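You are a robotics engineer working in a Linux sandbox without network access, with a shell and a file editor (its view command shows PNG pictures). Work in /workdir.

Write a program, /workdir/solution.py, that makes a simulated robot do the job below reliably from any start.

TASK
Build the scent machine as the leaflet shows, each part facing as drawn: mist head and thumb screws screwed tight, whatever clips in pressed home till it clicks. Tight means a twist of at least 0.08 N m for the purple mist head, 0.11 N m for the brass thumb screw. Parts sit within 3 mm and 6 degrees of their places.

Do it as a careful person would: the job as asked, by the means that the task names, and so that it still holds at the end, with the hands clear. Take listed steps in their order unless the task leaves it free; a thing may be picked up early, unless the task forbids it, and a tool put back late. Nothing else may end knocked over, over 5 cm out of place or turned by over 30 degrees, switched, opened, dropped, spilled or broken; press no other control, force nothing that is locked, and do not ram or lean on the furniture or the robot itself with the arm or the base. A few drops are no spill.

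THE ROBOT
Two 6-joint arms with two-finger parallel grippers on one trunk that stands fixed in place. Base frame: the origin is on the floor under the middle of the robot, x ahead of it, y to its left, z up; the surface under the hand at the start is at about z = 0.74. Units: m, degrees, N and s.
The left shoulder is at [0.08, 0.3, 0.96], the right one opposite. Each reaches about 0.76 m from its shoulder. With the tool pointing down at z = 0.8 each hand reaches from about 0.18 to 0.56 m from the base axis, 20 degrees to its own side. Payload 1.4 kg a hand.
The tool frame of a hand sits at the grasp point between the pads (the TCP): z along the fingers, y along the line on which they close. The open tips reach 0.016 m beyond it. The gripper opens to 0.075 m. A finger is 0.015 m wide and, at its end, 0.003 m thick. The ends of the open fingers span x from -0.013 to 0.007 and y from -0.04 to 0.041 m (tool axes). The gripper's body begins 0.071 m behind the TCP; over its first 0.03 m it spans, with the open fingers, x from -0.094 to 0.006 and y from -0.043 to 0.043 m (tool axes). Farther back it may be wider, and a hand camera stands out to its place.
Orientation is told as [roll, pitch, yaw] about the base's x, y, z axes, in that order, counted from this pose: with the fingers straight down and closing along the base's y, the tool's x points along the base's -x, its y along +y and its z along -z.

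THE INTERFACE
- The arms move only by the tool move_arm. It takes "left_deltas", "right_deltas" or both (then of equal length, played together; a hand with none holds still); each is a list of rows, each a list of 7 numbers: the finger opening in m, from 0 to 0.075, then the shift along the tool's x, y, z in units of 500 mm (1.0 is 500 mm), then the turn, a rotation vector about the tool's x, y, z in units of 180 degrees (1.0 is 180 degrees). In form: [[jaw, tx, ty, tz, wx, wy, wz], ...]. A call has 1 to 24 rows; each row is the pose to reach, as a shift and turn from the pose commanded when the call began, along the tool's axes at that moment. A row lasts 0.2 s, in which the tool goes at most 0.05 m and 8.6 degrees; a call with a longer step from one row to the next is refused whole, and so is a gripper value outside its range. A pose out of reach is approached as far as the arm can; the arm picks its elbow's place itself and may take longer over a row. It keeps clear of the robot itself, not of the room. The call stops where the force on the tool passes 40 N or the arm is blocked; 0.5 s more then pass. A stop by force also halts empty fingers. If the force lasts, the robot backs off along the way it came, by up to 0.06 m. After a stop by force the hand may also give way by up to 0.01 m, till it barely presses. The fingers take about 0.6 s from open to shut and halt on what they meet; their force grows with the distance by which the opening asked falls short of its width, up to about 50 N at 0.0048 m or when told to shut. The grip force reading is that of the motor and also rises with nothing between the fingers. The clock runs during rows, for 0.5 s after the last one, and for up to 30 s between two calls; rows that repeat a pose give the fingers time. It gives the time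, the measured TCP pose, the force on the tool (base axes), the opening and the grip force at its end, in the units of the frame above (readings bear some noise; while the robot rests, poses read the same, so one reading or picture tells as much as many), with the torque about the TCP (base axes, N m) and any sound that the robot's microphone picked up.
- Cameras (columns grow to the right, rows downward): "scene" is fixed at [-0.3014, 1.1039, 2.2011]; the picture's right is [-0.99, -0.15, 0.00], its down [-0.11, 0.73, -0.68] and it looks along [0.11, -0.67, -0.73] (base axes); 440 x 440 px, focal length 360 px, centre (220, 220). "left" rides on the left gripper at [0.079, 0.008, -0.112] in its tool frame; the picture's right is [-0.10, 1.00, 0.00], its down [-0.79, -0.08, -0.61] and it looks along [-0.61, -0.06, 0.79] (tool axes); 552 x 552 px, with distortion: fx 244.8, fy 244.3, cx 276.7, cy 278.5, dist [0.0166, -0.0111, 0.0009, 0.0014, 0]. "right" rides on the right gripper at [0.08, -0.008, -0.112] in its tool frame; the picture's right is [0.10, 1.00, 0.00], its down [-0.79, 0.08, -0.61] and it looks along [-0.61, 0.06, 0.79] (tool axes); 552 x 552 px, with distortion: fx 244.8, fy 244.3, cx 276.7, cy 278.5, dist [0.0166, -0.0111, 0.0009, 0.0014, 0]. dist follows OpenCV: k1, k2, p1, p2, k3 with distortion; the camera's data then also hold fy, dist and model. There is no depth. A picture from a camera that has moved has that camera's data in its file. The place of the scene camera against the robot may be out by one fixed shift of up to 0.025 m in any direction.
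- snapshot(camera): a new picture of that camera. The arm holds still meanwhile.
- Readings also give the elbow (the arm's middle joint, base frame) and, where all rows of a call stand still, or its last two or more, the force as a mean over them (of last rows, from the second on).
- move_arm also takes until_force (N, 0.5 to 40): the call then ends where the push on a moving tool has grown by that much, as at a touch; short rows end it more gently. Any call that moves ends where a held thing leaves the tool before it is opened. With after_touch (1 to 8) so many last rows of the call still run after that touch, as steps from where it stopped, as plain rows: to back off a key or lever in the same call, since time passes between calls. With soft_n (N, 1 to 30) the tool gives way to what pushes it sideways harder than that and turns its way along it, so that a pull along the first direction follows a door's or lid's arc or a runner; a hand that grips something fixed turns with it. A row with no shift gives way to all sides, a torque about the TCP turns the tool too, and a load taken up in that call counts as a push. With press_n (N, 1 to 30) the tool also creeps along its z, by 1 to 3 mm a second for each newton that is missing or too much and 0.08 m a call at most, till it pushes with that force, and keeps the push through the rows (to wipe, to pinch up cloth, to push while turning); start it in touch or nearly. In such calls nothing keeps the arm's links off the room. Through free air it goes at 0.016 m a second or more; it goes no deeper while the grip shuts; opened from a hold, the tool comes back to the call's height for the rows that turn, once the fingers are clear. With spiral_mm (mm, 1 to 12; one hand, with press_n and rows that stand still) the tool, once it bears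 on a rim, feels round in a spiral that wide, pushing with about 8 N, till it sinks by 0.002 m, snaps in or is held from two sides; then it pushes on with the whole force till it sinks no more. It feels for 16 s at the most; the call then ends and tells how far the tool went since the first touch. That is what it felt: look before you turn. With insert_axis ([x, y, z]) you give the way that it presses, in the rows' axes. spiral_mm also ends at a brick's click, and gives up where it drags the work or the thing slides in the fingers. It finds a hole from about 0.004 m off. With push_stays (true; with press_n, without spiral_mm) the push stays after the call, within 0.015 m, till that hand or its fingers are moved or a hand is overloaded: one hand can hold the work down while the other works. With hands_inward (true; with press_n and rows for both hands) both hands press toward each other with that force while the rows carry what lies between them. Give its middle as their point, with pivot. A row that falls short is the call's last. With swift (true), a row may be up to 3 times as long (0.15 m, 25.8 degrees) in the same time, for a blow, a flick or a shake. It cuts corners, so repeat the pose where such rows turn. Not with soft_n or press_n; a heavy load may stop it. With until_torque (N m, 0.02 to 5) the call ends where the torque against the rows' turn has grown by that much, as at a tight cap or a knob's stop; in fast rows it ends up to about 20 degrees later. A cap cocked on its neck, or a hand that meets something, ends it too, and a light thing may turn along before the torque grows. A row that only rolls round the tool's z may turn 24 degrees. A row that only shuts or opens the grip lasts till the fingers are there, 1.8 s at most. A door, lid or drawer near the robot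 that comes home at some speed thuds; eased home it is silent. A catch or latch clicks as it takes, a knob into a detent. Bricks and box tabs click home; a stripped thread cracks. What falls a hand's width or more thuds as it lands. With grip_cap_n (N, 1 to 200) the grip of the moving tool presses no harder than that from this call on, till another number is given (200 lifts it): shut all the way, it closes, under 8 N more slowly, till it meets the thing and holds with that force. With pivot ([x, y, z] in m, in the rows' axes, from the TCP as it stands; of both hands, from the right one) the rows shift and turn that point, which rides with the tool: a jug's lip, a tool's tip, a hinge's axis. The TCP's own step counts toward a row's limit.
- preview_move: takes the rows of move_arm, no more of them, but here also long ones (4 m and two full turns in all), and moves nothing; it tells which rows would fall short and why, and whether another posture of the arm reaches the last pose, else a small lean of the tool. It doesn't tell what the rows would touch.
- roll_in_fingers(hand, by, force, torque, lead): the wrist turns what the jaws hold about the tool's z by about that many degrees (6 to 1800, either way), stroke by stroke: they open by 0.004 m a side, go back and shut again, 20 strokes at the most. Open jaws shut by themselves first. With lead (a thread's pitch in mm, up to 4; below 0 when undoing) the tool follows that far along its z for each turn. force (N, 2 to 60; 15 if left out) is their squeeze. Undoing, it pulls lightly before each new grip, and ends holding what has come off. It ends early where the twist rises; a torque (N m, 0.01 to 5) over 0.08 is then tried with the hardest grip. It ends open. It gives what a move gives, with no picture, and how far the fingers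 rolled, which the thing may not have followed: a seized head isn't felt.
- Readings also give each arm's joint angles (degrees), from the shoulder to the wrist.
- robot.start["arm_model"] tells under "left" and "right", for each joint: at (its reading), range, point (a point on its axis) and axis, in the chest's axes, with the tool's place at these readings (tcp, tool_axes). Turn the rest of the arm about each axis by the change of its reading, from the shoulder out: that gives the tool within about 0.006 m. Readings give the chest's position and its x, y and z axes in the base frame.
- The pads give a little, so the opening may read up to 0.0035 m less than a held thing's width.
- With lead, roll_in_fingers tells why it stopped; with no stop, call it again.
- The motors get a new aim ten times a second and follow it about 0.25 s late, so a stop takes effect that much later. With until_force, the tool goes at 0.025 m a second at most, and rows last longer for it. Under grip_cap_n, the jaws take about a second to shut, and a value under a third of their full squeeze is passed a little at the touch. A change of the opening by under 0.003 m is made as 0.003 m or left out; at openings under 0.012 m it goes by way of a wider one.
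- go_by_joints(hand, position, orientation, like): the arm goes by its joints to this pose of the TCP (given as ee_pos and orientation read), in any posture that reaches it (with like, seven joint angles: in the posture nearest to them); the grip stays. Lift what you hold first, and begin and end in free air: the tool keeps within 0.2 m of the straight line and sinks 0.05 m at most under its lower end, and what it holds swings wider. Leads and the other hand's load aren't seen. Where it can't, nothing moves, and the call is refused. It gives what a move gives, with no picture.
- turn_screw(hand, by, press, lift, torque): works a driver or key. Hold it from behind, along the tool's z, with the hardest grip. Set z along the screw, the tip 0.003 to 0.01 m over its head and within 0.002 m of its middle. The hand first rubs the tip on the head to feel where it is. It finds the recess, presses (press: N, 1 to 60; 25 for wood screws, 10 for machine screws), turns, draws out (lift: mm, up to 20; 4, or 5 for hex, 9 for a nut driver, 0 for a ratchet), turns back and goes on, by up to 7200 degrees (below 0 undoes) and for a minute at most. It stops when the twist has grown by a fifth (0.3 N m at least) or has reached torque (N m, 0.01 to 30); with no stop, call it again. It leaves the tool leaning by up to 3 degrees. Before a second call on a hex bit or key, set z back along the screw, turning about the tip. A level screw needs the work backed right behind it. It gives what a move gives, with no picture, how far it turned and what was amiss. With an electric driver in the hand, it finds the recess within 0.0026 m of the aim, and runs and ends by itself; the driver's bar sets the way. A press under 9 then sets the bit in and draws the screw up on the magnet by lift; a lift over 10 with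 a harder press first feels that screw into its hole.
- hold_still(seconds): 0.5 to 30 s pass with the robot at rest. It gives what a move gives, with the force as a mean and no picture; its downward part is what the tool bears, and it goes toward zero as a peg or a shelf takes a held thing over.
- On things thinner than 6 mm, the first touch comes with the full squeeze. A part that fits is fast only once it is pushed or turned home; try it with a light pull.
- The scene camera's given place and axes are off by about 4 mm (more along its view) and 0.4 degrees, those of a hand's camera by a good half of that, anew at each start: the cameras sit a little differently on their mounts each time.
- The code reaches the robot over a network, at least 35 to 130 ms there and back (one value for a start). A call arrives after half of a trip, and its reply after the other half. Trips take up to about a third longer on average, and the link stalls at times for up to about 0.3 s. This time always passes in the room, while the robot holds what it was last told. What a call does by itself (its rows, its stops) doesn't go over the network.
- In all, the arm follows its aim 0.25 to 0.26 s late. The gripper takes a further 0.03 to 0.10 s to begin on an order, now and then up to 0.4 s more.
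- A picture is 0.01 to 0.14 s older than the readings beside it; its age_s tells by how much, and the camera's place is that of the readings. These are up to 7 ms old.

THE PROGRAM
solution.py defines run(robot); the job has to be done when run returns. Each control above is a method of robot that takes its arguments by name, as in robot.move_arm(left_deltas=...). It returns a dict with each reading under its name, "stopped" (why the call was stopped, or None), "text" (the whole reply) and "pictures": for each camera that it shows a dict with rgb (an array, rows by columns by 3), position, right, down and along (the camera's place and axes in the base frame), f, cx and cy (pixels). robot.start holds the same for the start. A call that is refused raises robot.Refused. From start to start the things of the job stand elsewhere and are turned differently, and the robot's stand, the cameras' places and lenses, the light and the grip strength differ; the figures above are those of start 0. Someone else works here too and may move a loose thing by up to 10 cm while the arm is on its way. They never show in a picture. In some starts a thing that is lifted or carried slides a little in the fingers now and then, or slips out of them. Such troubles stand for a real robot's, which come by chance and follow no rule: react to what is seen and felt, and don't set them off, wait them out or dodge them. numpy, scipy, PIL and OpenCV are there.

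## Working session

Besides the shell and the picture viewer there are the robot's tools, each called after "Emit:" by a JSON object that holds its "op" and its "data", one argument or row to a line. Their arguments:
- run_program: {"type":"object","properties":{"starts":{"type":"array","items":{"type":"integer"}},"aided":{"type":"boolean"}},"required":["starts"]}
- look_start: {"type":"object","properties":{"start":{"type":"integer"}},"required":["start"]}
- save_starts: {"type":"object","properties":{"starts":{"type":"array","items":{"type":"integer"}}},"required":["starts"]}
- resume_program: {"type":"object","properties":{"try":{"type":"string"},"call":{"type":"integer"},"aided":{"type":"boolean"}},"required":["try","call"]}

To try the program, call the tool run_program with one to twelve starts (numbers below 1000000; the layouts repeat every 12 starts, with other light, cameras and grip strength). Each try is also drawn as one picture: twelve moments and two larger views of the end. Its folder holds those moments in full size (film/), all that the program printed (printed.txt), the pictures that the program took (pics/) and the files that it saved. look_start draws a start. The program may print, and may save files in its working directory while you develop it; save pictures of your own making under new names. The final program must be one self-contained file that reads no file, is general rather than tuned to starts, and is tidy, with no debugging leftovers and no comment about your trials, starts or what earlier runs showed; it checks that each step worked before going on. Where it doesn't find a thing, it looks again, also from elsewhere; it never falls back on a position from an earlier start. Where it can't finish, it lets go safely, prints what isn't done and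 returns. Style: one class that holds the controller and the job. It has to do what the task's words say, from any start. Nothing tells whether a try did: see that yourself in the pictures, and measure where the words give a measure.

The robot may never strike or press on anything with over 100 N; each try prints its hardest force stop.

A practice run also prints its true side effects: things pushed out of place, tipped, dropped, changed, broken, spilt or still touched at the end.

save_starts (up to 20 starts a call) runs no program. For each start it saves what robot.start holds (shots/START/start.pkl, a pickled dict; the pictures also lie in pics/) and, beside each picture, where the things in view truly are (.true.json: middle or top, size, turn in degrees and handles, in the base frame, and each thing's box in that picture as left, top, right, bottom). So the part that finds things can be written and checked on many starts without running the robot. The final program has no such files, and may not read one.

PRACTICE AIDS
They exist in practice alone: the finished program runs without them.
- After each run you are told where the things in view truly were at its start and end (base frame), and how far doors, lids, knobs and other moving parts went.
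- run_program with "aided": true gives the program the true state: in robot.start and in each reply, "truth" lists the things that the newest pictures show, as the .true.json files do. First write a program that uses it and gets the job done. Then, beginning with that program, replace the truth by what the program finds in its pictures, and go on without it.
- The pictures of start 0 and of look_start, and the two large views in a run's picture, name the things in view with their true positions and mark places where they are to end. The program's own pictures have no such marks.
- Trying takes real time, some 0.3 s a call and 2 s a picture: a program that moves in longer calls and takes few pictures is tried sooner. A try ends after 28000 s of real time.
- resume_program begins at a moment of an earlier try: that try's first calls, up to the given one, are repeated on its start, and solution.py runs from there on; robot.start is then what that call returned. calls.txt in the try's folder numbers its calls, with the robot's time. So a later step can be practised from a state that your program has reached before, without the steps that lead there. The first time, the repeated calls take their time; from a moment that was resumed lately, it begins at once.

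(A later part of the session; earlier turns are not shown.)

```bash
cd /workdir; cat src/e_plan.py src/f_grasp.py src/o_move.py
```

```text
# ---------------------------------------------------------------- room for the gripper

MAP_CORNER, MAP_SIZE = np.array([150.0, -800.0]), (900, 1600)  # one cell a millimetre


def relief_of(things):
    """The height of the highest thing over each spot of the table."""
    relief = np.zeros(MAP_SIZE, "u1")
    for thing in things:
        layer, slices = np.zeros_like(relief), []
        for piece in thing.shape.pieces:
            rings = apply(thing.T, piece.corners)
            if np.ptp(rings[..., 2], axis=1).max() > 2 or norm(np.ptp(rings.mean(1), axis=0)[:2]) > 2:
                rings = np.linspace(rings, np.roll(rings, 1, 1), 12)
                rings = np.linspace(rings[:, 0], rings[:, 1], 24)
            corners = rings.reshape(-1, 3)
            top = corners[:, 2].max()
            for z in top - 2 * np.unique((top - corners[:, 2]) // 2):
                slices.append((z, z - piece.depth, corners[corners[:, 2] > z - 2.01, :2]))
        for _, z, corners in sorted(slices, key=lambda s: s[0]):
            outline = cv2.convexHull(np.round(8 * (corners - MAP_CORNER)[:, ::-1]).astype("i4"))
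            cv2.fillConvexPoly(layer, outline, int(np.clip(round(z), 0, 255)), shift=3)
        relief = np.maximum(relief, layer)
    return relief


def widened(relief, radius):
    """A relief whose heights reach that much farther sideways, or less far if the radius is below 0."""
    kernel = cv2.getStructuringElement(cv2.MORPH_ELLIPSE, (2 * abs(radius) + 1,) * 2)
    return (cv2.dilate if radius > 0 else cv2.erode)(relief, kernel)


def height(relief, points):
    k = np.clip(points[..., :2] - MAP_CORNER + 0.5, 0, np.subtract(MAP_SIZE, 1)).astype(np.intp)
    return relief[k[..., 0], k[..., 1]]


def gap_over(relief, points):
    """How far the lowest of each set of points stays above a relief."""
    return (points[..., 2] - height(relief, points)).min(-1)


@lru_cache
def hull_points(kind):
    return skin(SHAPES[kind].pieces, min(SHAPES[kind].radius / 3.5, 14))


def unrest(ground, kind, T):
    """By how much a part at each pose would hover over the ground or stick in it."""
    points = apply(T, hull_points(kind))
    return np.maximum(gap_over(ground.wide, points) - 1.5, 0) + np.maximum(-gap_over(ground.narrow, points) - 1.5, 0)


@lru_cache
def hand_skin():
    """Points on the shut gripper, near its tips and farther back; a fourth number tells which finger each is on."""
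    tips, shanks = finger_pieces(0, 3), finger_pieces(0)
    near = skin(tips, 3.5)
    far = skin([piece for piece in shanks if piece.corners[..., 2].max() < -8], 9)
    body = skin(HAND_BODY, 16)
    return (np.c_[near, np.where(near[:, 1] < 0, -1, 1)],
            np.r_[np.c_[far, np.sign(far[:, 1])], np.c_[body, np.zeros(len(body))]])


def hand_points(jaw, every=1):
    """The two sets of points on the gripper, for an opening or for each of several."""
    half = np.asarray(jaw, float)[..., None, None] / 2
    return [points[::every, :3] + points[::every, 3:] * half * [0, 1, 0] for points in hand_skin()]


def crowding(room, T, jaw, give=0.0):
    """A price for how tightly the gripper is hemmed in at each pose; infinite where it collides.

    give: by how much the fingertips may be aimed into what lies under them, as the arm is soft.
    """
    price, jaw = np.full(len(T), np.inf), np.broadcast_to(jaw, len(T))
    left = np.flatnonzero(gap_over(room[1], apply(T, hand_points(jaw, 9)[0])) > -give)
    near, far = (apply(T[left], points) for points in hand_points(jaw[left]))
    for fine, coarse, gap, cost in ((1, 5, 0.5 - give, 3), (1, 5, 0.5, 1.5), (3, 8, 0.5, 0.5), (6, 12, 0.5, 0)):
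        free = (gap_over(room[fine], near) >= gap) & (gap_over(room[coarse], far) >= coarse / 2)
        left, near, far = left[free], near[free], far[free]
        price[left] = cost
    return price


def hands_apart(relative, jaw, other_jaw):
    """The gap between a gripper and another one at each of these poses relative to it."""
    points = apply(relative, np.concatenate(hand_points(other_jaw, 3), -2))
    folded = points.copy()
    folded[..., 1] = np.abs(points[..., 1]) - np.asarray(jaw)[..., None] / 2
    depth = depth_in(ONE_FINGER, folded) + np.clip(-0.15 * (points[..., 2] + 10), 0, 8)
    return -np.maximum(depth, depth_in(BODY, points) + 10).max(-1)


def stepped(A, B, shift, turn):
    """Poses along the straight way from A to B, at most that far and that many degrees apart."""
    distance, angle = apart(A, B)
    count = int(max(distance / shift, angle / turn)) + 1
    return nudged(A, np.outer(np.arange(1, count + 1) / count, step_between(A, B)))


def thinned(path, shift, turn):
    """As few poses of a dense path as keep the steps within these limits."""
    distance, angle = apart(path[:-1], path[1:])
    progress = np.r_[0, np.cumsum(np.maximum(distance / shift, angle / turn))]
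    marks = np.linspace(0, progress[-1], int(progress[-1]) + 2)[1:]
    k = np.clip(np.searchsorted(progress, marks), 1, len(path) - 1)
    share = (marks - progress[k - 1]) / np.maximum(progress[k] - progress[k - 1], 1e-9)
    return nudged(path[k - 1], share[:, None] * step_between(path[k - 1], path[k]))


# ---------------------------------------------------------------- the leaflet, and ways to hold its parts


def step_of(kind, x, y, z, rim, rest=0.0, drop=0.0, clips=False, twist=0.0, pitch=0.0):
    """A part's place on the chassis, and how it is fastened: by a clip, or by a thread and that twist in N m.

    rim, rest and drop are heights above that place: where the part first meets its seat, where
    it lies till it is fastened, and from where it may be let go.
    """
    return SimpleNamespace(kind=kind, place=at(x, y, z), rim=rim, rest=rest, drop=drop, clips=clips,
                           twist=twist, pitch=pitch)


STEPS = [step_of("cell", -74.9, y, 23.2, 12.5, 6, 4, clips=True) for y in (-38.25, 38.25, -12.75, 12.75)] + [
    step_of("card", 66, -20, 23, 12, 2, 2, clips=True),
    step_of("strap", -75, 0, 35.5, 7, 1.5, clips=True),
    step_of("filter", -8, -46, 24, 12, drop=3),
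    step_of("fan", -8, -22, 24, 12, drop=3),
    step_of("bottle", 68, 25, 27, 12),
    step_of("pump", -12, 18, 29, 12),
    step_of("tube", 68, 25, 35, 38.5, drop=12),
    step_of("bridge", 5, 18, 54, 7, 1, clips=True),
    step_of("mist head", 68, 25, 64, 18.5, 6, 6, twist=0.08, pitch=3),
    step_of("cover", 0, 0, 3, 86),
    *(step_of("screw", x, y, 79, 13, 4, 7, twist=0.11, pitch=0.8) for x, y in SCREW_POSTS),
    step_of("wheel", 45, -47, 88, 7, 1.5, 1, clips=True),
    step_of("nozzle", 68, 25, 90.5, 7, 1.5, 1, clips=True),
]
ALL_ROUND = np.arange(0, 360, 10)
ROUND, HALF_TURN = about("z", ALL_ROUND), about("z", [0, 180])
EITHER_WAY = np.r_[HALF_TURN, HALF_TURN @ about("x", 180)]
# The turns that leave a part looking the same.
SYMMETRY = {kind: ROUND for kind in ("pump", "tube", "mist head", "screw", "wheel", "nozzle")} | {
    "cell": about("x", ALL_ROUND), "strap": EITHER_WAY, "filter": EITHER_WAY, "fan": EITHER_WAY,
    "bottle": ROUND[::9], "bridge": HALF_TURN, "card": ROUND[:1], "cover": ROUND[:1], "chassis": ROUND[:1]}
# Where a part may be pinched: the closing axis, the width, the point between the pads, and a price.
PINCHES = {
    "cell": [("y", 14.5, (x, 0, 0), abs(x) / 8) for x in (-14, 0, 14)] + [("x", 49.5, (0, 0, 0), 1.5)],
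    "card": [("y", 2.4, (x, 0, 15), abs(x) / 20) for x in (-14, 0, 14)] + [("y", 2.4, (0, 0, -14), 1)]
            + [("x", 50, (0, 0, z), 0.5) for z in (-8, 2, 12)] + [("z", 38, (x, 0, 0), 1) for x in (-14, 0, 14)]
            + [("z", 12, (-10, -4, 2), 1.5)],
    "strap": [("x", 16, (0, y, 1), abs(y) / 30) for y in (-25, 0, 25)] + [("z", 10, (0, y, 0), 1) for y in (-25, 25)],
    "fan": [("y", 12, (0, 0, 13), 0), ("x", 40, (0, 0, 12), 0.2), ("x", 40, (0, 0, -12), 0.2)],
    "filter": [("y", 8, (0, 0, 13), 0), ("x", 40, (0, 0, 12), 0.2), ("x", 40, (0, 0, -12), 0.2)],
    "bottle": [("y", 35, (0, 0, 3), 0), ("y", 35, (0, 0, -12), 0.5), ("y", 17.5, (0, 0, 18), 1.5)],
    "pump": [("y", 27, (0, 0, 8), 0), ("y", 27, (0, 0, -14), 0.5), ("z", 50, (0, 0, 0), 2)],
    "tube": [("y", 14, (0, 0, 19.5), 0), ("y", 5.6, (0, 0, 0), 1), ("y", 5.6, (0, 0, -14), 1.2)],
    "bridge": [("y", 14, (x, 0, 0), abs(x) / 30) for x in (-14, 0, 14)]
              + [("z", 14, (x, 0, 0), 0.3) for x in (-16, 0, 16)] + [("x", 50, (0, 0, 0), 0.5)],
    "mist head": [("y", 30, (0, 0, 2), 0), ("y", 30, (0, 0, -13), 0.3), ("z", 47.4, (0, 0, 0), 2)],
    "screw": [("y", 20, (0, 0, 7), 0), ("y", 4.8, (0, 0, -6), 1), ("z", 11, (0, 7, 6.5), 1.5)],
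    "wheel": [("y", 22, (0, 0, 1), 0), ("z", 14, (0, 6, 0), 1)],
    "nozzle": [("y", 22, (0, 0, -3), 0)],
    "cover": [("y", 14.7, (-2, -5, 88), 0), ("x", 59, (-2, -5, 88), 0.5)],
    "chassis": [],
}
KNURLS = {"mist head": (15, 30, 30), "screw": (20, 20, 200)}  # for screwing: the TCP's height, the width, the grip
APPROACH = 28.0  # the last stretch to a part runs along the fingers
ASIDE = 110.0  # how far to their own sides the hands wait before and after they meet
HANDOVER_PRICE = 3.0
ELBOW_ROOM = 24.0  # parts nearer than this to where the chassis is to stand are set aside first
PAD = -1.5  # the middle of the pads in the tool's x


@lru_cache
def grasps_of(kind):
    """The ways to pinch a part: tool poses in the part's axes, with their widths and prices."""
    frames = [(at(*point) @ {"x": about("z", 90), "y": np.eye(4), "z": about("x", 90)}[axis], width, price)
              for axis, width, point, price in PINCHES[kind]]
    if kind == "chassis":
        frames = [(at(x, y, z) @ about("z", np.degrees(np.arctan2(y, x)) + skew), width, np.hypot(x, y) / 100)
                  for x, y, z, width in ((22, 18, 36, 12), (-34, 48, 60, 13), (45, -47, 58, 12))
                  for skew in range(0, 180, 30)]
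    poses, widths, prices = [], [], []
    for frame, width, price in frames:
        for depth, extra in ((2, 0), (7, 0.1), (11, 0.4), (13, 1.2)):
            T = (frame @ about("y", ALL_ROUND)[:, None] @ HALF_TURN @ at(-PAD, 0, -depth)).reshape(-1, 4, 4)
            near, far = hand_points(width + 3)
            T = T[depth_in(SHAPES[kind], apply(T, near[::2])).max(1) < -0.5]
            T = T[depth_in(SHAPES[kind], apply(T, far[far[:, 2] > -70][::2])).max(1) < -1.5]
            poses, widths, prices = poses + list(T), widths + [width] * len(T), prices + [price + extra] * len(T)
    return SimpleNamespace(poses=np.array(poses), widths=np.array(widths), prices=np.array(prices))


@lru_cache
def meeting_poses(hand):
    """Poses over the middle of the table in which a hand may hold something out to the other one."""
    *pose, spin = (a.ravel() for a in np.meshgrid((400, 460, 520), (-50, 0, 50), (150, 190, 230), np.arange(-150, -20, 20),
                                                  np.arange(15, 110, 15), np.arange(0, 360, 15)))
    return hand_pose(hand, *pose) @ about("z", spin)


def way_to_meet(hand, T, count):
    """So many poses on the way by which a hand leaves a meeting at T: back along the fingers, then to its own side."""
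    return np.array([at(y=SIDE[hand] * y) @ T @ at(z=-APPROACH - 12) for y in np.linspace(0, ASIDE, count)])


def stand_price(T, sides):
    """A price for how far the arms must reach with the chassis at each pose; sides: the hand nearest to each kind."""
    price = 0.0
    for step in STEPS:
        far = {hand: norm((T @ step.place)[..., :2, 3] - [SHOULDER_X, s * SHOULDER_Y], axis=-1) for hand, s in SIDE.items()}
        nearer = np.minimum(*far.values())
        direct, passed = ((np.maximum(way - 440, 0) / 90) ** 2 for way in (far[sides[step.kind]], nearer))
        price += np.minimum(direct, passed + 1.5) + 40 * step.twist * (np.maximum(nearer - 445, 0) / 30) ** 2
    return price


def beside_chassis(T, part):
    """The gap between a part and the chassis at each pose."""
    return (np.abs(apply(inv(T) @ part.T, part.shape.corners)[..., :2]) - [115, 67.5]).max(-1).min(-1)
    # ------------------------------------------------------------ moving

    def reach(self, hand, T):
        """The joint readings that bring the tool to T, and the room left to the limits."""
        return joints_for(hand, self.errors[hand], inv(self.drift[hand]) @ T)

    def command(self, hand, T):
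        """The pose to ask for so that the tool gets to T, or as near as it can."""
        return forward(hand, np.clip(self.reach(hand, T)[0] + self.sag[hand], JOINT_MIN, JOINT_MAX))

    def trail(self, hand):
        """By how much each joint falls short of its command."""
        return inverse(hand, self.aim[hand])[0] - self.joints(hand)

    def go_to(self, hand, pose):
        """Commands a pose outright, by the joints; tells whether the robot took it."""
        try:
            self.reading = self.robot.go_by_joints(
                hand=hand, position=((pose[:3, 3] + [0, 0, TABLE_HEIGHT]) / 1000).tolist(),
                orientation=Rotation.from_matrix((pose @ DOWN)[:3, :3]).as_euler("xyz", degrees=True).tolist(),
                like=list(self.reading[hand + "_joint angles"]))
        except self.robot.Refused:
            return False
        self.aim[hand] = pose
        return True

    def relax(self, hand, sink=0.0):
        """Takes the command, which a push or a stop leaves unknown, back to where the tool is."""
        for lift in (-sink, 2, 8):
            q = nearest_joints(hand, at(z=lift) @ self.read_pose(hand)) + self.sag[hand]
            if self.go_to(hand, forward(hand, np.clip(q, JOINT_MIN, JOINT_MAX))):
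                return
        raise Trouble("the %s arm does not take its commands" % hand)

    def send(self, hand, poses, **options):
        """One call of move_arm through these commanded poses."""
        steps = step_between(np.eye(4), inv(self.aim[hand]) @ poses)
        rows = np.c_[np.full(len(steps), self.jaw[hand] / 1000), steps[:, :3] / 500, steps[:, 3:] / 180]
        try:
            self.reading = self.robot.move_arm(**{hand + "_deltas": rows.tolist()}, **options)
        except self.robot.Refused as refusal:
            raise Trouble("a move of the %s hand was refused (%s)" % (hand, refusal))
        self.aim[hand] = poses[-1]
        self.clicks += any(sound in self.reading["text"].partition("heard")[2] for sound in ("snap", "click"))

    def play(self, hand, poses, jaw=None, **options):
        """Runs through commanded poses, one a row."""
        self.jaw[hand] = self.jaw[hand] if jaw is None else min(jaw, JAW_OPEN)
        for k in range(0, len(poses), 24):
            self.send(hand, poses[k:k + 24], **options)
            distance, angle = apart(self.aim[hand], self.read_pose(hand))
            if self.reading["stopped"] or "out of reach" in self.reading["text"] or distance > 40 or angle > 9:
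                raise Trouble("the %s hand did not get through its move (%s)" % (hand, self.reading["stopped"]))

    def slide(self, hand, T, step=8.0, jaw=None, **options):
        """Moves the tool straight to T, by so many mm a row."""
        self.play(hand, stepped(self.aim[hand], self.command(hand, T), step, min(step / 2, 7)), jaw, **options)

    def set_jaw(self, hand, jaw, **options):
        self.play(hand, np.array([self.aim[hand]] * 2), jaw, **options)

    def room(self, *left_out):
        """The relief of all known things but these, widened by several radii."""
        things = self.others(*left_out, *self.held.values())
        key = [thing.T.tobytes() for thing in things]
        if key != self.last_room[0]:
            relief = relief_of(things)
            self.last_room = key, {radius: widened(relief, radius) for radius in (1, 3, 5, 6, 8, 12)}
        return self.last_room[1]

    def moving_points(self, hand):
        """Points on the gripper and on what it holds, in the tool's axes."""
        near, far = hand_points(max(self.opening(hand), self.jaw[hand]))
        part = self.held[hand]
        return np.r_[near[::5], far, apply(part.grip, hull_points(part.kind)) if part else near[:0]]

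    def travel(self, hand, T, jaw=None):
        """Takes the tool to T by the lowest way that clears everything on the table."""
        if not self.parked[OTHER[hand]] and not self.together:
            self.park(OTHER[hand])
        self.jaw[hand] = self.jaw[hand] if jaw is None else min(jaw, JAW_OPEN)
        self.drift[hand], self.parked[hand] = np.eye(4), False
        if self.held[hand]:
            self.held[hand].views = []
        relief, points = np.maximum(self.room()[12], HEADROOM), self.moving_points(hand)
        start, goal = self.aim[hand], self.command(hand, T)
        line = forward(hand, np.linspace(inverse(hand, start)[0], inverse(hand, goal)[0], 50))

        def lifted(poses, level):
            q = nearest_joints(hand, at(z=np.maximum(level - poses[..., 2, 3], 0)) @ poses)
            return q, forward(hand, q)

        def clearance(q):
            return gap_over(relief, apply(true_pose(hand, self.errors[hand], q - self.sag[hand]), points))

        for level in np.arange(line[:, 2, 3].min(), 400, 15):
            q, cruise = lifted(line, level)
            if clearance(q).min() > 18 + 15 * self.sag[hand].any():
                break
        else:
            raise Trouble("there is no free way for the %s hand" % hand)
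        pace = (28, 5) if self.held[hand] else (45, 7.3)
        up, down = (lifted(end, np.linspace(end[2, 3], level, 20))[1] for end in (start, goal))
        legs = np.r_[start[None], up], np.r_[up[-1:], cruise], np.r_[down[::-1], goal[None]]
        rows = [thinned(leg, *pace) for leg in legs if np.max(apart(leg[0], leg)) > 0.01]
        self.play(hand, np.concatenate([np.r_[leg, leg[-1:]] for leg in rows] + [goal[None]]))

    def park(self, hand):
        """Takes a hand out of the way, beside the table."""
        self.parked[OTHER[hand]], other = True, self.parked[OTHER[hand]]
        try:
            self.travel(hand, parking_pose(hand))
        finally:
            self.parked[OTHER[hand]] = other
        self.parked[hand] = True

    def viewpoint(self, hand, point, taken, distance, part):
        """A hand's pose for a close look at a point, from another side than the views taken; None if there is none."""
        yaw, pitch, far = (a.ravel() for a in np.meshgrid(np.arange(0, 360, 15), (0, 15, 30, 42), (1, 1.2, 1.5)))
        T = at(*point) @ about("z", yaw) @ about("y", -pitch) @ DOWN
        T = T @ at(*-apply(self.mount[hand], np.outer(far * distance, unit(np.array([0, -0.42, 1])))).T)
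        q, spare = joints_for(hand, self.errors[hand], T)
        eyes = (T @ self.mount[hand])[:, :3, 3]
        cost = (3 * far + np.abs(pitch - 28) / 40 + np.abs(q - self.joints(hand)).max(1) / 150
                + 0.3 * np.maximum(8 - spare, 0) + 0.3 * self.rng.random(len(T)))
        for view in taken:
            cost += 5 * np.maximum(unit(eyes - point) @ unit(view.T[:3, 3] - point) - 0.6, 0)
        for thing in self.others(part):
            run = cast(thing.shape, apply(inv(thing.T), eyes), unit(point - eyes) @ thing.T[:3, :3])[0]
            cost += 4 * (run < norm(point - eyes, axis=1) - 12)
        relief = np.maximum(self.room()[12], HEADROOM)
        clear = gap_over(relief, apply(T, np.concatenate(hand_points(JAW_OPEN, 2)))) > 22
        cost[~clear | (spare < 2)] = np.inf
        return T[cost.argmin()] if np.isfinite(cost.min()) else None

    def view_from(self, hand):
        view = self.snap(hand)
        self.mask_fingers(view)
        return view

    def look(self, hand):
        """A view from where the hand is, corrected by the landmarks in it."""
        view = self.view_from(hand)
        self.drift[hand] = self.anchor(view) @ self.drift[hand]
        return view

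    def look_at(self, point, taken=(), distance=160.0, part=None):
        """A list of one close view of a point, or an empty one where no hand gets there."""
        for hand in sorted(SIDE, key=lambda hand: -SIDE[hand] * point[1]):
            T = self.viewpoint(hand, point, taken, distance, part)
            if T is not None:
                self.travel(hand, T, JAW_OPEN)
                return [self.look(hand)]
        return []
```

```bash
cd /workdir; cat src/q_handle.py
```

```text
    # ------------------------------------------------------------ planning a grasp

    def strain(self, hand, T, rise=45):
        """A price for how awkward each tool pose is for the arm; infinite out of reach."""
        spare = np.minimum(*(joints_for(hand, self.errors[hand], at(z=lift) @ T)[1] for lift in (0, rise)))
        tilt = slope(-T[..., :3, 2])
        return np.where((spare > 3) & (tilt < 66), (tilt / 45) ** 2 + 0.12 * np.maximum(12 - spare, 0), np.inf)

    def offers(self, hand, part, poses, margins, prices=0.0, upright=0.0, askew=((0, 0),), rise=45, give=0.0):
        """For each grasp on a part at one of these poses: the lowest price, with its pose, tool pose and opening.

        margins: the room beside each pad and its price. askew: by how much the fingers may lean
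        and swivel against the part, which turns into line as they shut.
        """
        grasps, room, (lean, swivel) = grasps_of(part.kind), self.room(part), np.transpose(askew)
        T = poses[:, None, None] @ grasps.poses @ (at(z=8 - np.abs(lean) / 6) @ about("x", lean))[:, None]
        T[..., :3, :3] = about("z", swivel)[:, None, :3, :3] @ T[..., :3, :3]
        T = (T @ at(z=-8)).reshape(-1, len(grasps.poses), 4, 4)
        prices = (np.ones(len(poses)) * prices)[:, None] + np.abs(lean) / 6 + np.abs(swivel) / 8
        cost = self.strain(hand, T, rise) + prices.reshape(-1, 1) + upright * slope(-T[..., :3, 2]) / 45
        angle = np.radians(np.tile(np.abs(swivel), len(poses)))[:, None]
        widths, every = (grasps.widths + 14 * np.sin(angle)) / np.cos(angle), np.arange(len(grasps.poses))
        best = SimpleNamespace(cost=every + np.inf, row=every * 0, jaw=every * 0.0)
        for row in np.argsort(cost, 0)[:np.isfinite(cost).sum(0).max()]:
            for margin, extra in margins:
                g = np.flatnonzero(cost[row, every] + extra < best.cost - 0.1)
                jaw = np.minimum(widths[row[g], g] + 2 * margin, JAW_OPEN)
                total = cost[row[g], g] + extra + crowding(room, T[row[g], g], jaw, give)
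                free = np.isfinite(total)
                total[free] += crowding(room, T[row[g], g][free] @ at(z=-APPROACH), jaw[free])
                better = total < best.cost[g]
                g = g[better]
                best.cost[g], best.row[g], best.jaw[g] = total[better], row[g], jaw[better]
        best.pose, best.tool = poses[best.row // len(askew)], T[best.row, every]
        return best

    def ways_to_take(self, part, bold):
        """Each hand's offers for a part where it lies; bold ones come closer to other things, and askew."""
        turns, light = SYMMETRY[part.kind], part.kind not in HEAVY
        leans = (0, -12, 12) if light and len(turns) <= 4 else (0,)
        swivels = (0, -15, 15, -30, 30) if light and bold else (0,)
        margins = [(8, 0), (4, 0.8)] + [(2.5, 2.5)] * bold
        return {hand: self.offers(hand, part, part.T @ turns, margins, askew=list(product(leans, swivels)), give=3 * bold)
                for hand in SIDE}

    def reach_to_meet(self, hand, T):
        """The least room to the joint limits on a hand's way to each of these meeting poses."""
        return np.min([joints_for(hand, self.errors[hand], pose)[1] for pose in (T, *way_to_meet(hand, T, 2))], 0)

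    def meeting(self, giver, poses, part, grasps, widths):
        """The giver's best pose, of these, for both hands to have their grasps on a part; None if there is none."""
        taker, relief = OTHER[giver], np.maximum(self.room(part)[12], HEADROOM)
        pairs = np.stack([poses, poses @ inv(grasps[0]) @ grasps[1]], 1)
        wrists = apply(pairs, -WRIST_TO_TCP[None])[..., 0, 1]
        pairs = pairs[SIDE[giver] * (wrists[:, 0] - wrists[:, 1]) > 150]
        spare = np.minimum(self.reach_to_meet(giver, pairs[:, 0]), self.reach_to_meet(taker, pairs[:, 1]))
        price = pairs[:, 0, 2, 3] / 150 - np.minimum(spare, 22) / 10
        for k in np.flatnonzero(spare > 7)[np.argsort(price[spare > 7])[:30]]:
            gaps = []
            for n, hand in enumerate((giver, taker)):
                way, jaw = way_to_meet(hand, pairs[k, n], 6), min(widths[n] + 14, JAW_OPEN)
                points = apply(way, np.concatenate(hand_points(jaw, 3)))
                gaps += [gap_over(relief, points).min() - 20,
                         hands_apart(inv(pairs[k, 1 - n]) @ way, widths[1 - n], jaw).min() - 6,
                         -depth_in(part.shape, apply(grasps[n] @ inv(pairs[k, n]), points)).max() - 4]
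            if min(gaps) > 0:
                return pairs[k, 0]
        return None

    def plan_handover(self, giver, part, held, first, second):
        """The cheapest way to pass a part on, from one of the grasps held (prices: first) to any (prices: second)."""
        grasps, turns = grasps_of(part.kind), SYMMETRY[part.kind][::1 + len(SYMMETRY[part.kind]) // 12]
        a, b, s = (k.ravel() for k in np.meshgrid(np.argsort(first)[:70], np.argsort(second)[:120], range(len(turns))))
        relative = inv(held.poses)[a] @ turns[s] @ grasps.poses[b]
        cost = first[a] + second[b] + np.where(relative[:, 2, 2] < 0.3, 0, np.inf)
        poses = meeting_poses(giver)
        poses = poses[self.reach_to_meet(giver, poses) > 7]
        order = np.argsort(cost)[:min(np.isfinite(cost).sum(), 6000)]
        for k in (order[start:start + 300] for start in range(0, len(order), 300)):
            gap = np.min([hands_apart(relative[k], held.widths[a[k]] + u, grasps.widths[b[k]] + v)
                          for u, v in ((0, 14), (10, 0))], 0)
            cost[k] += np.where(gap > 2.5, 0.3 * np.maximum(6 - gap, 0), np.inf)
            for j in k[np.argsort(cost[k])[:min((gap > 2.5).sum(), 12)]]:
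                pair = held.poses[a[j]], turns[s[j]] @ grasps.poses[b[j]]
                T = self.meeting(giver, poses, part, pair, (held.widths[a[j]], grasps.widths[b[j]]))
                if T is not None:
                    return SimpleNamespace(cost=cost[j], first=a[j], second=b[j], turn=turns[s[j]], T=T)
        return None

    # ------------------------------------------------------------ picking up and letting go

    def steer(self, hand, T, step=6.0):
        """Moves the tool straight to T, allowing for how far it trails its command just now."""
        trail = np.clip(self.trail(hand), self.sag[hand] - 2, self.sag[hand] + 2)
        goal = forward(hand, np.clip(self.reach(hand, T)[0] + trail, JOINT_MIN, JOINT_MAX))
        self.play(hand, stepped(self.aim[hand], goal, step, min(step / 2, 7)))

    def settle(self, hand, T, tolerance, tries=3):
        """Nudges the tool till it is at T."""
        for _ in range(tries):
            off = step_between(self.tool(hand), T)
            if norm(off * [1, 1, 0.3, 0.3, 0.3, 0.5]) < tolerance:
                break
            self.steer(hand, T, 3.0)
        self.note("settled", step_between(T, self.tool(hand)))  #DBG

    def shut(self, hand, part, width, force=45):
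        """Shuts the fingers on a part, and checks that they stop at its width."""
        self.set_jaw(hand, 0, grip_cap_n=force)
        if not width - 4.5 < self.opening(hand) < width + 2.5:
            raise Trouble("the fingers shut to %.0f mm on the %s" % (self.opening(hand), part.kind))

    def see_held(self, hand, view):
        """Refines how the part lies in the fingers, where it may also have slid; tells whether it is there."""
        def fit_with(earlier, slid):
            views = [SimpleNamespace(**dict(vars(v), T=view.T)) for v in earlier] + [view]
            if slid:
                return self.refit(part, views, T, carried(spread([4, 0.6, 4], [1.5, 12, 1.5]), tool, T[:3, 3]))
            cov = carried(spread([1.3, 0.4, 1.3], [0.8, 2.5, 0.8]), tool, T[:3, 3])
            return self.judge(part, views, tool @ part.grip, cov, T)

        part, tool = self.held[hand], view.T @ inv(self.mount[hand])
        T = tool @ part.gripped
        doubt = fit_with([], True).merit > fit_with([], False).merit + 0.07
        if doubt:  # a second picture, against another background
            self.play(hand, at(z=[12, 24]) @ self.aim[hand])
            part.views = [self.view_from(hand)]
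            self.play(hand, at(z=[-12, -24]) @ self.aim[hand])
        fit = fit_with(part.views[-2:], False)
        slid = fit_with(part.views, True) if doubt else fit
        self.note("held", part.kind, fit.merit, fit.support, step_between(inv(tool) @ T, inv(tool) @ fit.T), *(("slid", slid.merit, step_between(inv(tool) @ T, inv(tool) @ slid.T)) if doubt else ()))  #DBG
        if slid.merit > max(fit.merit + 0.07, LIKELY):
            fit, part.gripped = slid, inv(tool) @ slid.T
        self.picture(view, part, fit.T, "held")  #DBG
        part.views.append(view)
        if fit.merit > 0.4:
            part.grip = inv(tool) @ fit.T
        part.T = tool @ part.grip
        return fit.merit > 0.4

    def check_held(self, hand, view):
        part = self.held[hand]
        if self.opening(hand) < part.width - 4.5 or not self.see_held(hand, view):
            raise Trouble("the %s is not in the fingers as it should be" % part.kind)

    def close_in(self, hand, part, grasp, g, view, cov):
        """From just short of a part: fits it once more, moves in to the grasp number g and shuts the fingers."""
        grasps, fit = grasps_of(part.kind), self.refit(part, [view], part.T, cov)
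        self.note("before", part.kind, fit.merit, fit.support, step_between(part.T, fit.T))  #DBG
        self.picture(view, part, fit.T, "before")  #DBG
        if fit.merit < LIKELY:
            raise Trouble("the %s is not where it was" % part.kind)
        part.T, target = fit.T, fit.T @ grasp
        for short in (22, 4):
            self.steer(hand, target @ at(z=-short))
        self.steer(hand, target, 3.0)
        self.settle(hand, target, 1.0)
        off = step_between(np.eye(4), inv(target) @ self.tool(hand))
        self.shut(hand, part, grasps.widths[g])
        self.held = dict.fromkeys(SIDE) | {hand: part}
        part.grip = part.gripped = inv(grasps.poses[g] @ nudged(np.eye(4), off * [1, 0, 1, 0, 1, 0]))
        part.width, part.views = grasps.widths[g], []

    def pick(self, hand, part, offer, g):
        """Takes a part by the grasp number g of an offer."""
        part.T = part.home = offer.pose[g]
        self.travel(hand, offer.tool[g] @ at(z=-APPROACH), offer.jaw[g])
        self.close_in(hand, part, inv(part.T) @ offer.tool[g], g, self.look(hand), spread([2.5, 2.5, 0.8], [1.5, 1.5, 3]))
        self.clicks, raised = 0, at(z=25) @ self.tool(hand)
        self.slide(hand, raised, 5.0)
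        for _ in range(2 * (part.kind in HEAVY)):
            self.sag[hand] = self.trail(hand)
            self.slide(hand, raised, 5.0)
        self.check_held(hand, self.view_from(hand))

    def hand_over(self, giver, part, prices):
        """Passes a part to the other hand, whose grasps have these prices; gives the number of the new grasp."""
        taker, grasps, width = OTHER[giver], grasps_of(part.kind), part.width
        held = SimpleNamespace(poses=inv(part.grip)[None], widths=np.array([width]))
        plan = self.plan_handover(giver, part, held, np.zeros(1), prices)
        if plan is None:
            raise Trouble("the %s cannot be handed over as it is held" % part.kind)
        grasp = plan.turn @ grasps.poses[plan.second]
        self.note("handover", plan.cost, plan.T[:3, 3], plan.T[:3, 2], (plan.T @ part.grip @ grasp)[:3, 2], grasps.widths[plan.second])  #DBG
        self.travel(giver, way_to_meet(giver, plan.T, 2)[1])
        self.together = True
        self.travel(taker, way_to_meet(taker, plan.T @ part.grip @ grasp, 2)[1], grasps.widths[plan.second] + 14)
        self.slide(giver, plan.T, 12.0)
        self.check_held(giver, self.view_from(giver))
        self.slide(taker, way_to_meet(taker, part.T @ grasp, 2)[0], 12.0)
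        view = self.view_from(taker)
        part.T = part.T @ plan.turn
        self.close_in(taker, part, grasps.poses[plan.second], plan.second, view, spread(3, 2))
        self.withdraw(giver, width + 10)
        self.check_held(taker, self.view_from(taker))
        return plan.second

    def withdraw(self, hand, jaw):
        """Opens the fingers that far and draws them back, away from the other hand if that is near."""
        self.set_jaw(hand, jaw)
        if self.together:
            for T in way_to_meet(hand, self.tool(hand), 2):
                self.slide(hand, T, 10.0)
            self.together = False
            self.park(hand)
        else:
            self.slide(hand, self.tool(hand) @ at(z=-APPROACH), 6.0)

    def let_go(self, hand, jaw):
        part, self.held[hand], self.sag[hand] = self.held[hand], None, np.zeros(6)
        part.T = self.tool(hand) @ part.grip
        self.relax(hand, 1.5)
        self.withdraw(hand, jaw)

    def bear_down(self, hand, force, rows=6, **options):
        """Presses straight down with that force for so many rows; gives how far the tool sank."""
        start = self.tool(hand)
        if self.held[hand]:
            self.held[hand].views = []
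        self.send(hand, np.array([self.aim[hand]] * rows), press_n=force, insert_axis=(-start[2, :3]).tolist(), **options)
        return start[2, 3] - self.tool(hand)[2, 3]

    def touch_down(self, hand):
        """Lowers the tool till what it holds bears on something."""
        for _ in range(8):
            if self.bear_down(hand, 4) < 8:
                break

    def resting_places(self, hand, part):
        """Poses in which a part may be laid on free, flat spots, priced; a tray is best, as it keeps things from rolling."""
        if part.kind in HEAVY:
            return part.home[None], np.zeros(1)
        relief, radius = self.room()[1][::5, ::5], int(part.shape.radius + 20) // 5
        top = widened(relief, radius)
        free = (top == widened(relief, -radius)) & (top <= TRAY_FLOOR) & (widened(self.table[::5, ::5], -radius - 6) > 0)
        spots = np.c_[np.argwhere(free) * 5 + MAP_CORNER, top[free]]
        prices = norm(spots[:, :2] - [450, SIDE[hand] * 220], axis=1) / 150 - spots[:, 2] / 6 + self.rng.random(len(spots))
        prices += 10 * (np.abs(apply(inv(self.stand), spots)[:, :2]) < [175, 125]).all(1)
        best, alike = np.argsort(prices)[:10], SYMMETRY[part.kind][::1 + len(SYMMETRY[part.kind]) // 16]
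        turns = np.r_[(RESTING[part.kind][:, None] @ alike).reshape(-1, 4, 4), (at(*-part.T[:3, 3]) @ part.T)[None]]
        lift = -apply(turns, part.shape.corners)[..., 2].min(1)
        T = at(*spots[best].T)[:, None, None] @ ROUND[::2, None] @ at(z=lift) @ turns
        rank = np.r_[np.arange(len(turns) - 1) // len(alike), 5]
        return T.reshape(-1, 4, 4), np.broadcast_to(prices[best, None, None] + lift / 12 + rank, T.shape[:3]).ravel()

    def put_down(self, hand):
        """Lays what a hand holds on a free spot."""
        part = self.held[hand]
        poses, prices = self.resting_places(hand, part)
        T = poses @ inv(part.grip)
        cost = prices + self.strain(hand, T)
        best = np.argsort(cost)[:300]
        cost = cost[best] + crowding(self.room(), at(z=2) @ T[best], min(part.width + 10, JAW_OPEN))
        if np.isfinite(cost).any():
            self.travel(hand, at(z=20) @ T[best[cost.argmin()]])
        self.touch_down(hand)
        self.let_go(hand, part.width + 10)

    def recover(self):
        """After a mishap: brings the hands into free air, lays down what they hold and finds the machine again."""
        for hand in sorted(SIDE, key=lambda hand: self.held[hand] is not None):
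            part = self.held[hand]
            self.relax(hand)
            if part and (self.opening(hand) < part.width - 4.5 or part.width < 5 and not self.see_held(hand, self.view_from(hand))):
                part.T = self.tool(hand) @ part.grip
                part.T[2, 3] = height(self.room()[1], part.T[:3, 3]) + 10 * (part.kind not in HEAVY)
                part, self.held[hand], self.sag[hand] = None, None, np.zeros(6)
            if part:
                self.slide(hand, at(z=30) @ self.tool(hand), 5.0)
                self.put_down(hand)
            elif not self.parked[hand]:
                self.withdraw(hand, self.opening(hand) + 10)
        if not self.machine_known:
            self.locate_large(self.base())

    # ------------------------------------------------------------ the chassis

    def stands(self, sides):
        """Places for the chassis, one for each way that it may face, priced by reach and by the parts in the way."""
        x, y, yaw = np.mgrid[370:560:10, -200:201:10, -180:180:15].reshape(3, -1, 24).transpose(0, 2, 1)
        T = at(x, y) @ about("z", yaw)
        price, rim = stand_price(T, sides), skin([box(230, 135, 0, 0.1, None)], 20)
        taken, inland = self.room(self.chassis, *self.parts)[12], distance_transform_edt(self.table)
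        for k in range(len(T)):
            points = apply(T[k], rim)
            edge = height(inland, points).min(1)
            price[k] += np.where((height(taken, points).max(1) == 0) & (edge > 8), np.maximum(2 - edge / 25, 0), np.inf)
            for part in self.others(*self.large.values()):
                price[k] += np.interp(beside_chassis(T[k], part), (ELBOW_ROOM, ELBOW_ROOM + 1, 70), (5, 1.5, 0))
        k = np.arange(len(T)), price.argmin(1)
        return T[k], price[k]

    def set_aside(self, part):
        """Takes a loose part in any way and lays it on a free spot."""
        self.locate(part)
        here, prices = self.ways_to_take(part, True), grasps_of(part.kind).prices
        hand = min(SIDE, key=lambda hand: (prices + here[hand].cost).min())
        if not np.isfinite(here[hand].cost.min()):
            raise Trouble("there is no way to take the " + part.kind)
        self.pick(hand, part, here[hand], (prices + here[hand].cost).argmin())
        self.put_down(hand)

    def plan_stand(self):
        """The cheapest way to bring the chassis to where both arms reach it well; None if it may stay."""
        chassis, plans = self.chassis, []
        sides = {thing.kind: "left" if thing.T is None or thing.T[1, 3] > chassis.T[1, 3] else "right"
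                 for thing in (*self.parts, self.cover)}
        stands, prices = self.stands(sides)
        self.note("stand", stand_price(chassis.T, sides), prices.min())  #DBG
        for hand in SIDE if stand_price(chassis.T, sides) > prices.min() + 2 else ():
            here = self.offers(hand, chassis, chassis.T[None], [(9, 0)])
            there = self.offers(hand, chassis, stands, [(6, 0)], 2 * prices)
            total = grasps_of("chassis").prices + here.cost + there.cost
            g = total.argmin()
            if np.isfinite(total[g]):
                plans.append(SimpleNamespace(cost=total[g], hand=hand, here=here, g=g, stand=there.pose[g]))
        return min(plans, key=lambda plan: plan.cost, default=None)

    def bring_chassis(self):
        """Moves the chassis within easy reach, once the parts that lie in its way are set aside."""
        chassis = self.chassis
        for _ in range(3):
            plan = self.plan_stand()
            if plan is None:
                return
            hand, self.stand = plan.hand, plan.stand
            self.note("plan", plan.cost, hand, plan.g, step_between(np.eye(4), plan.stand))  #DBG
            for part in self.others(*self.large.values()):
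                if beside_chassis(plan.stand, part) < ELBOW_ROOM:
                    self.set_aside(part)
            self.machine_known = False
            self.pick(hand, chassis, plan.here, plan.g)
            self.travel(hand, at(z=20) @ plan.stand @ inv(chassis.grip))
            self.touch_down(hand)
            self.let_go(hand, chassis.width + 14)
            self.move_machine(levelled(chassis.T, 0))
            self.register(hand, 6)
            self.machine_known = True
```

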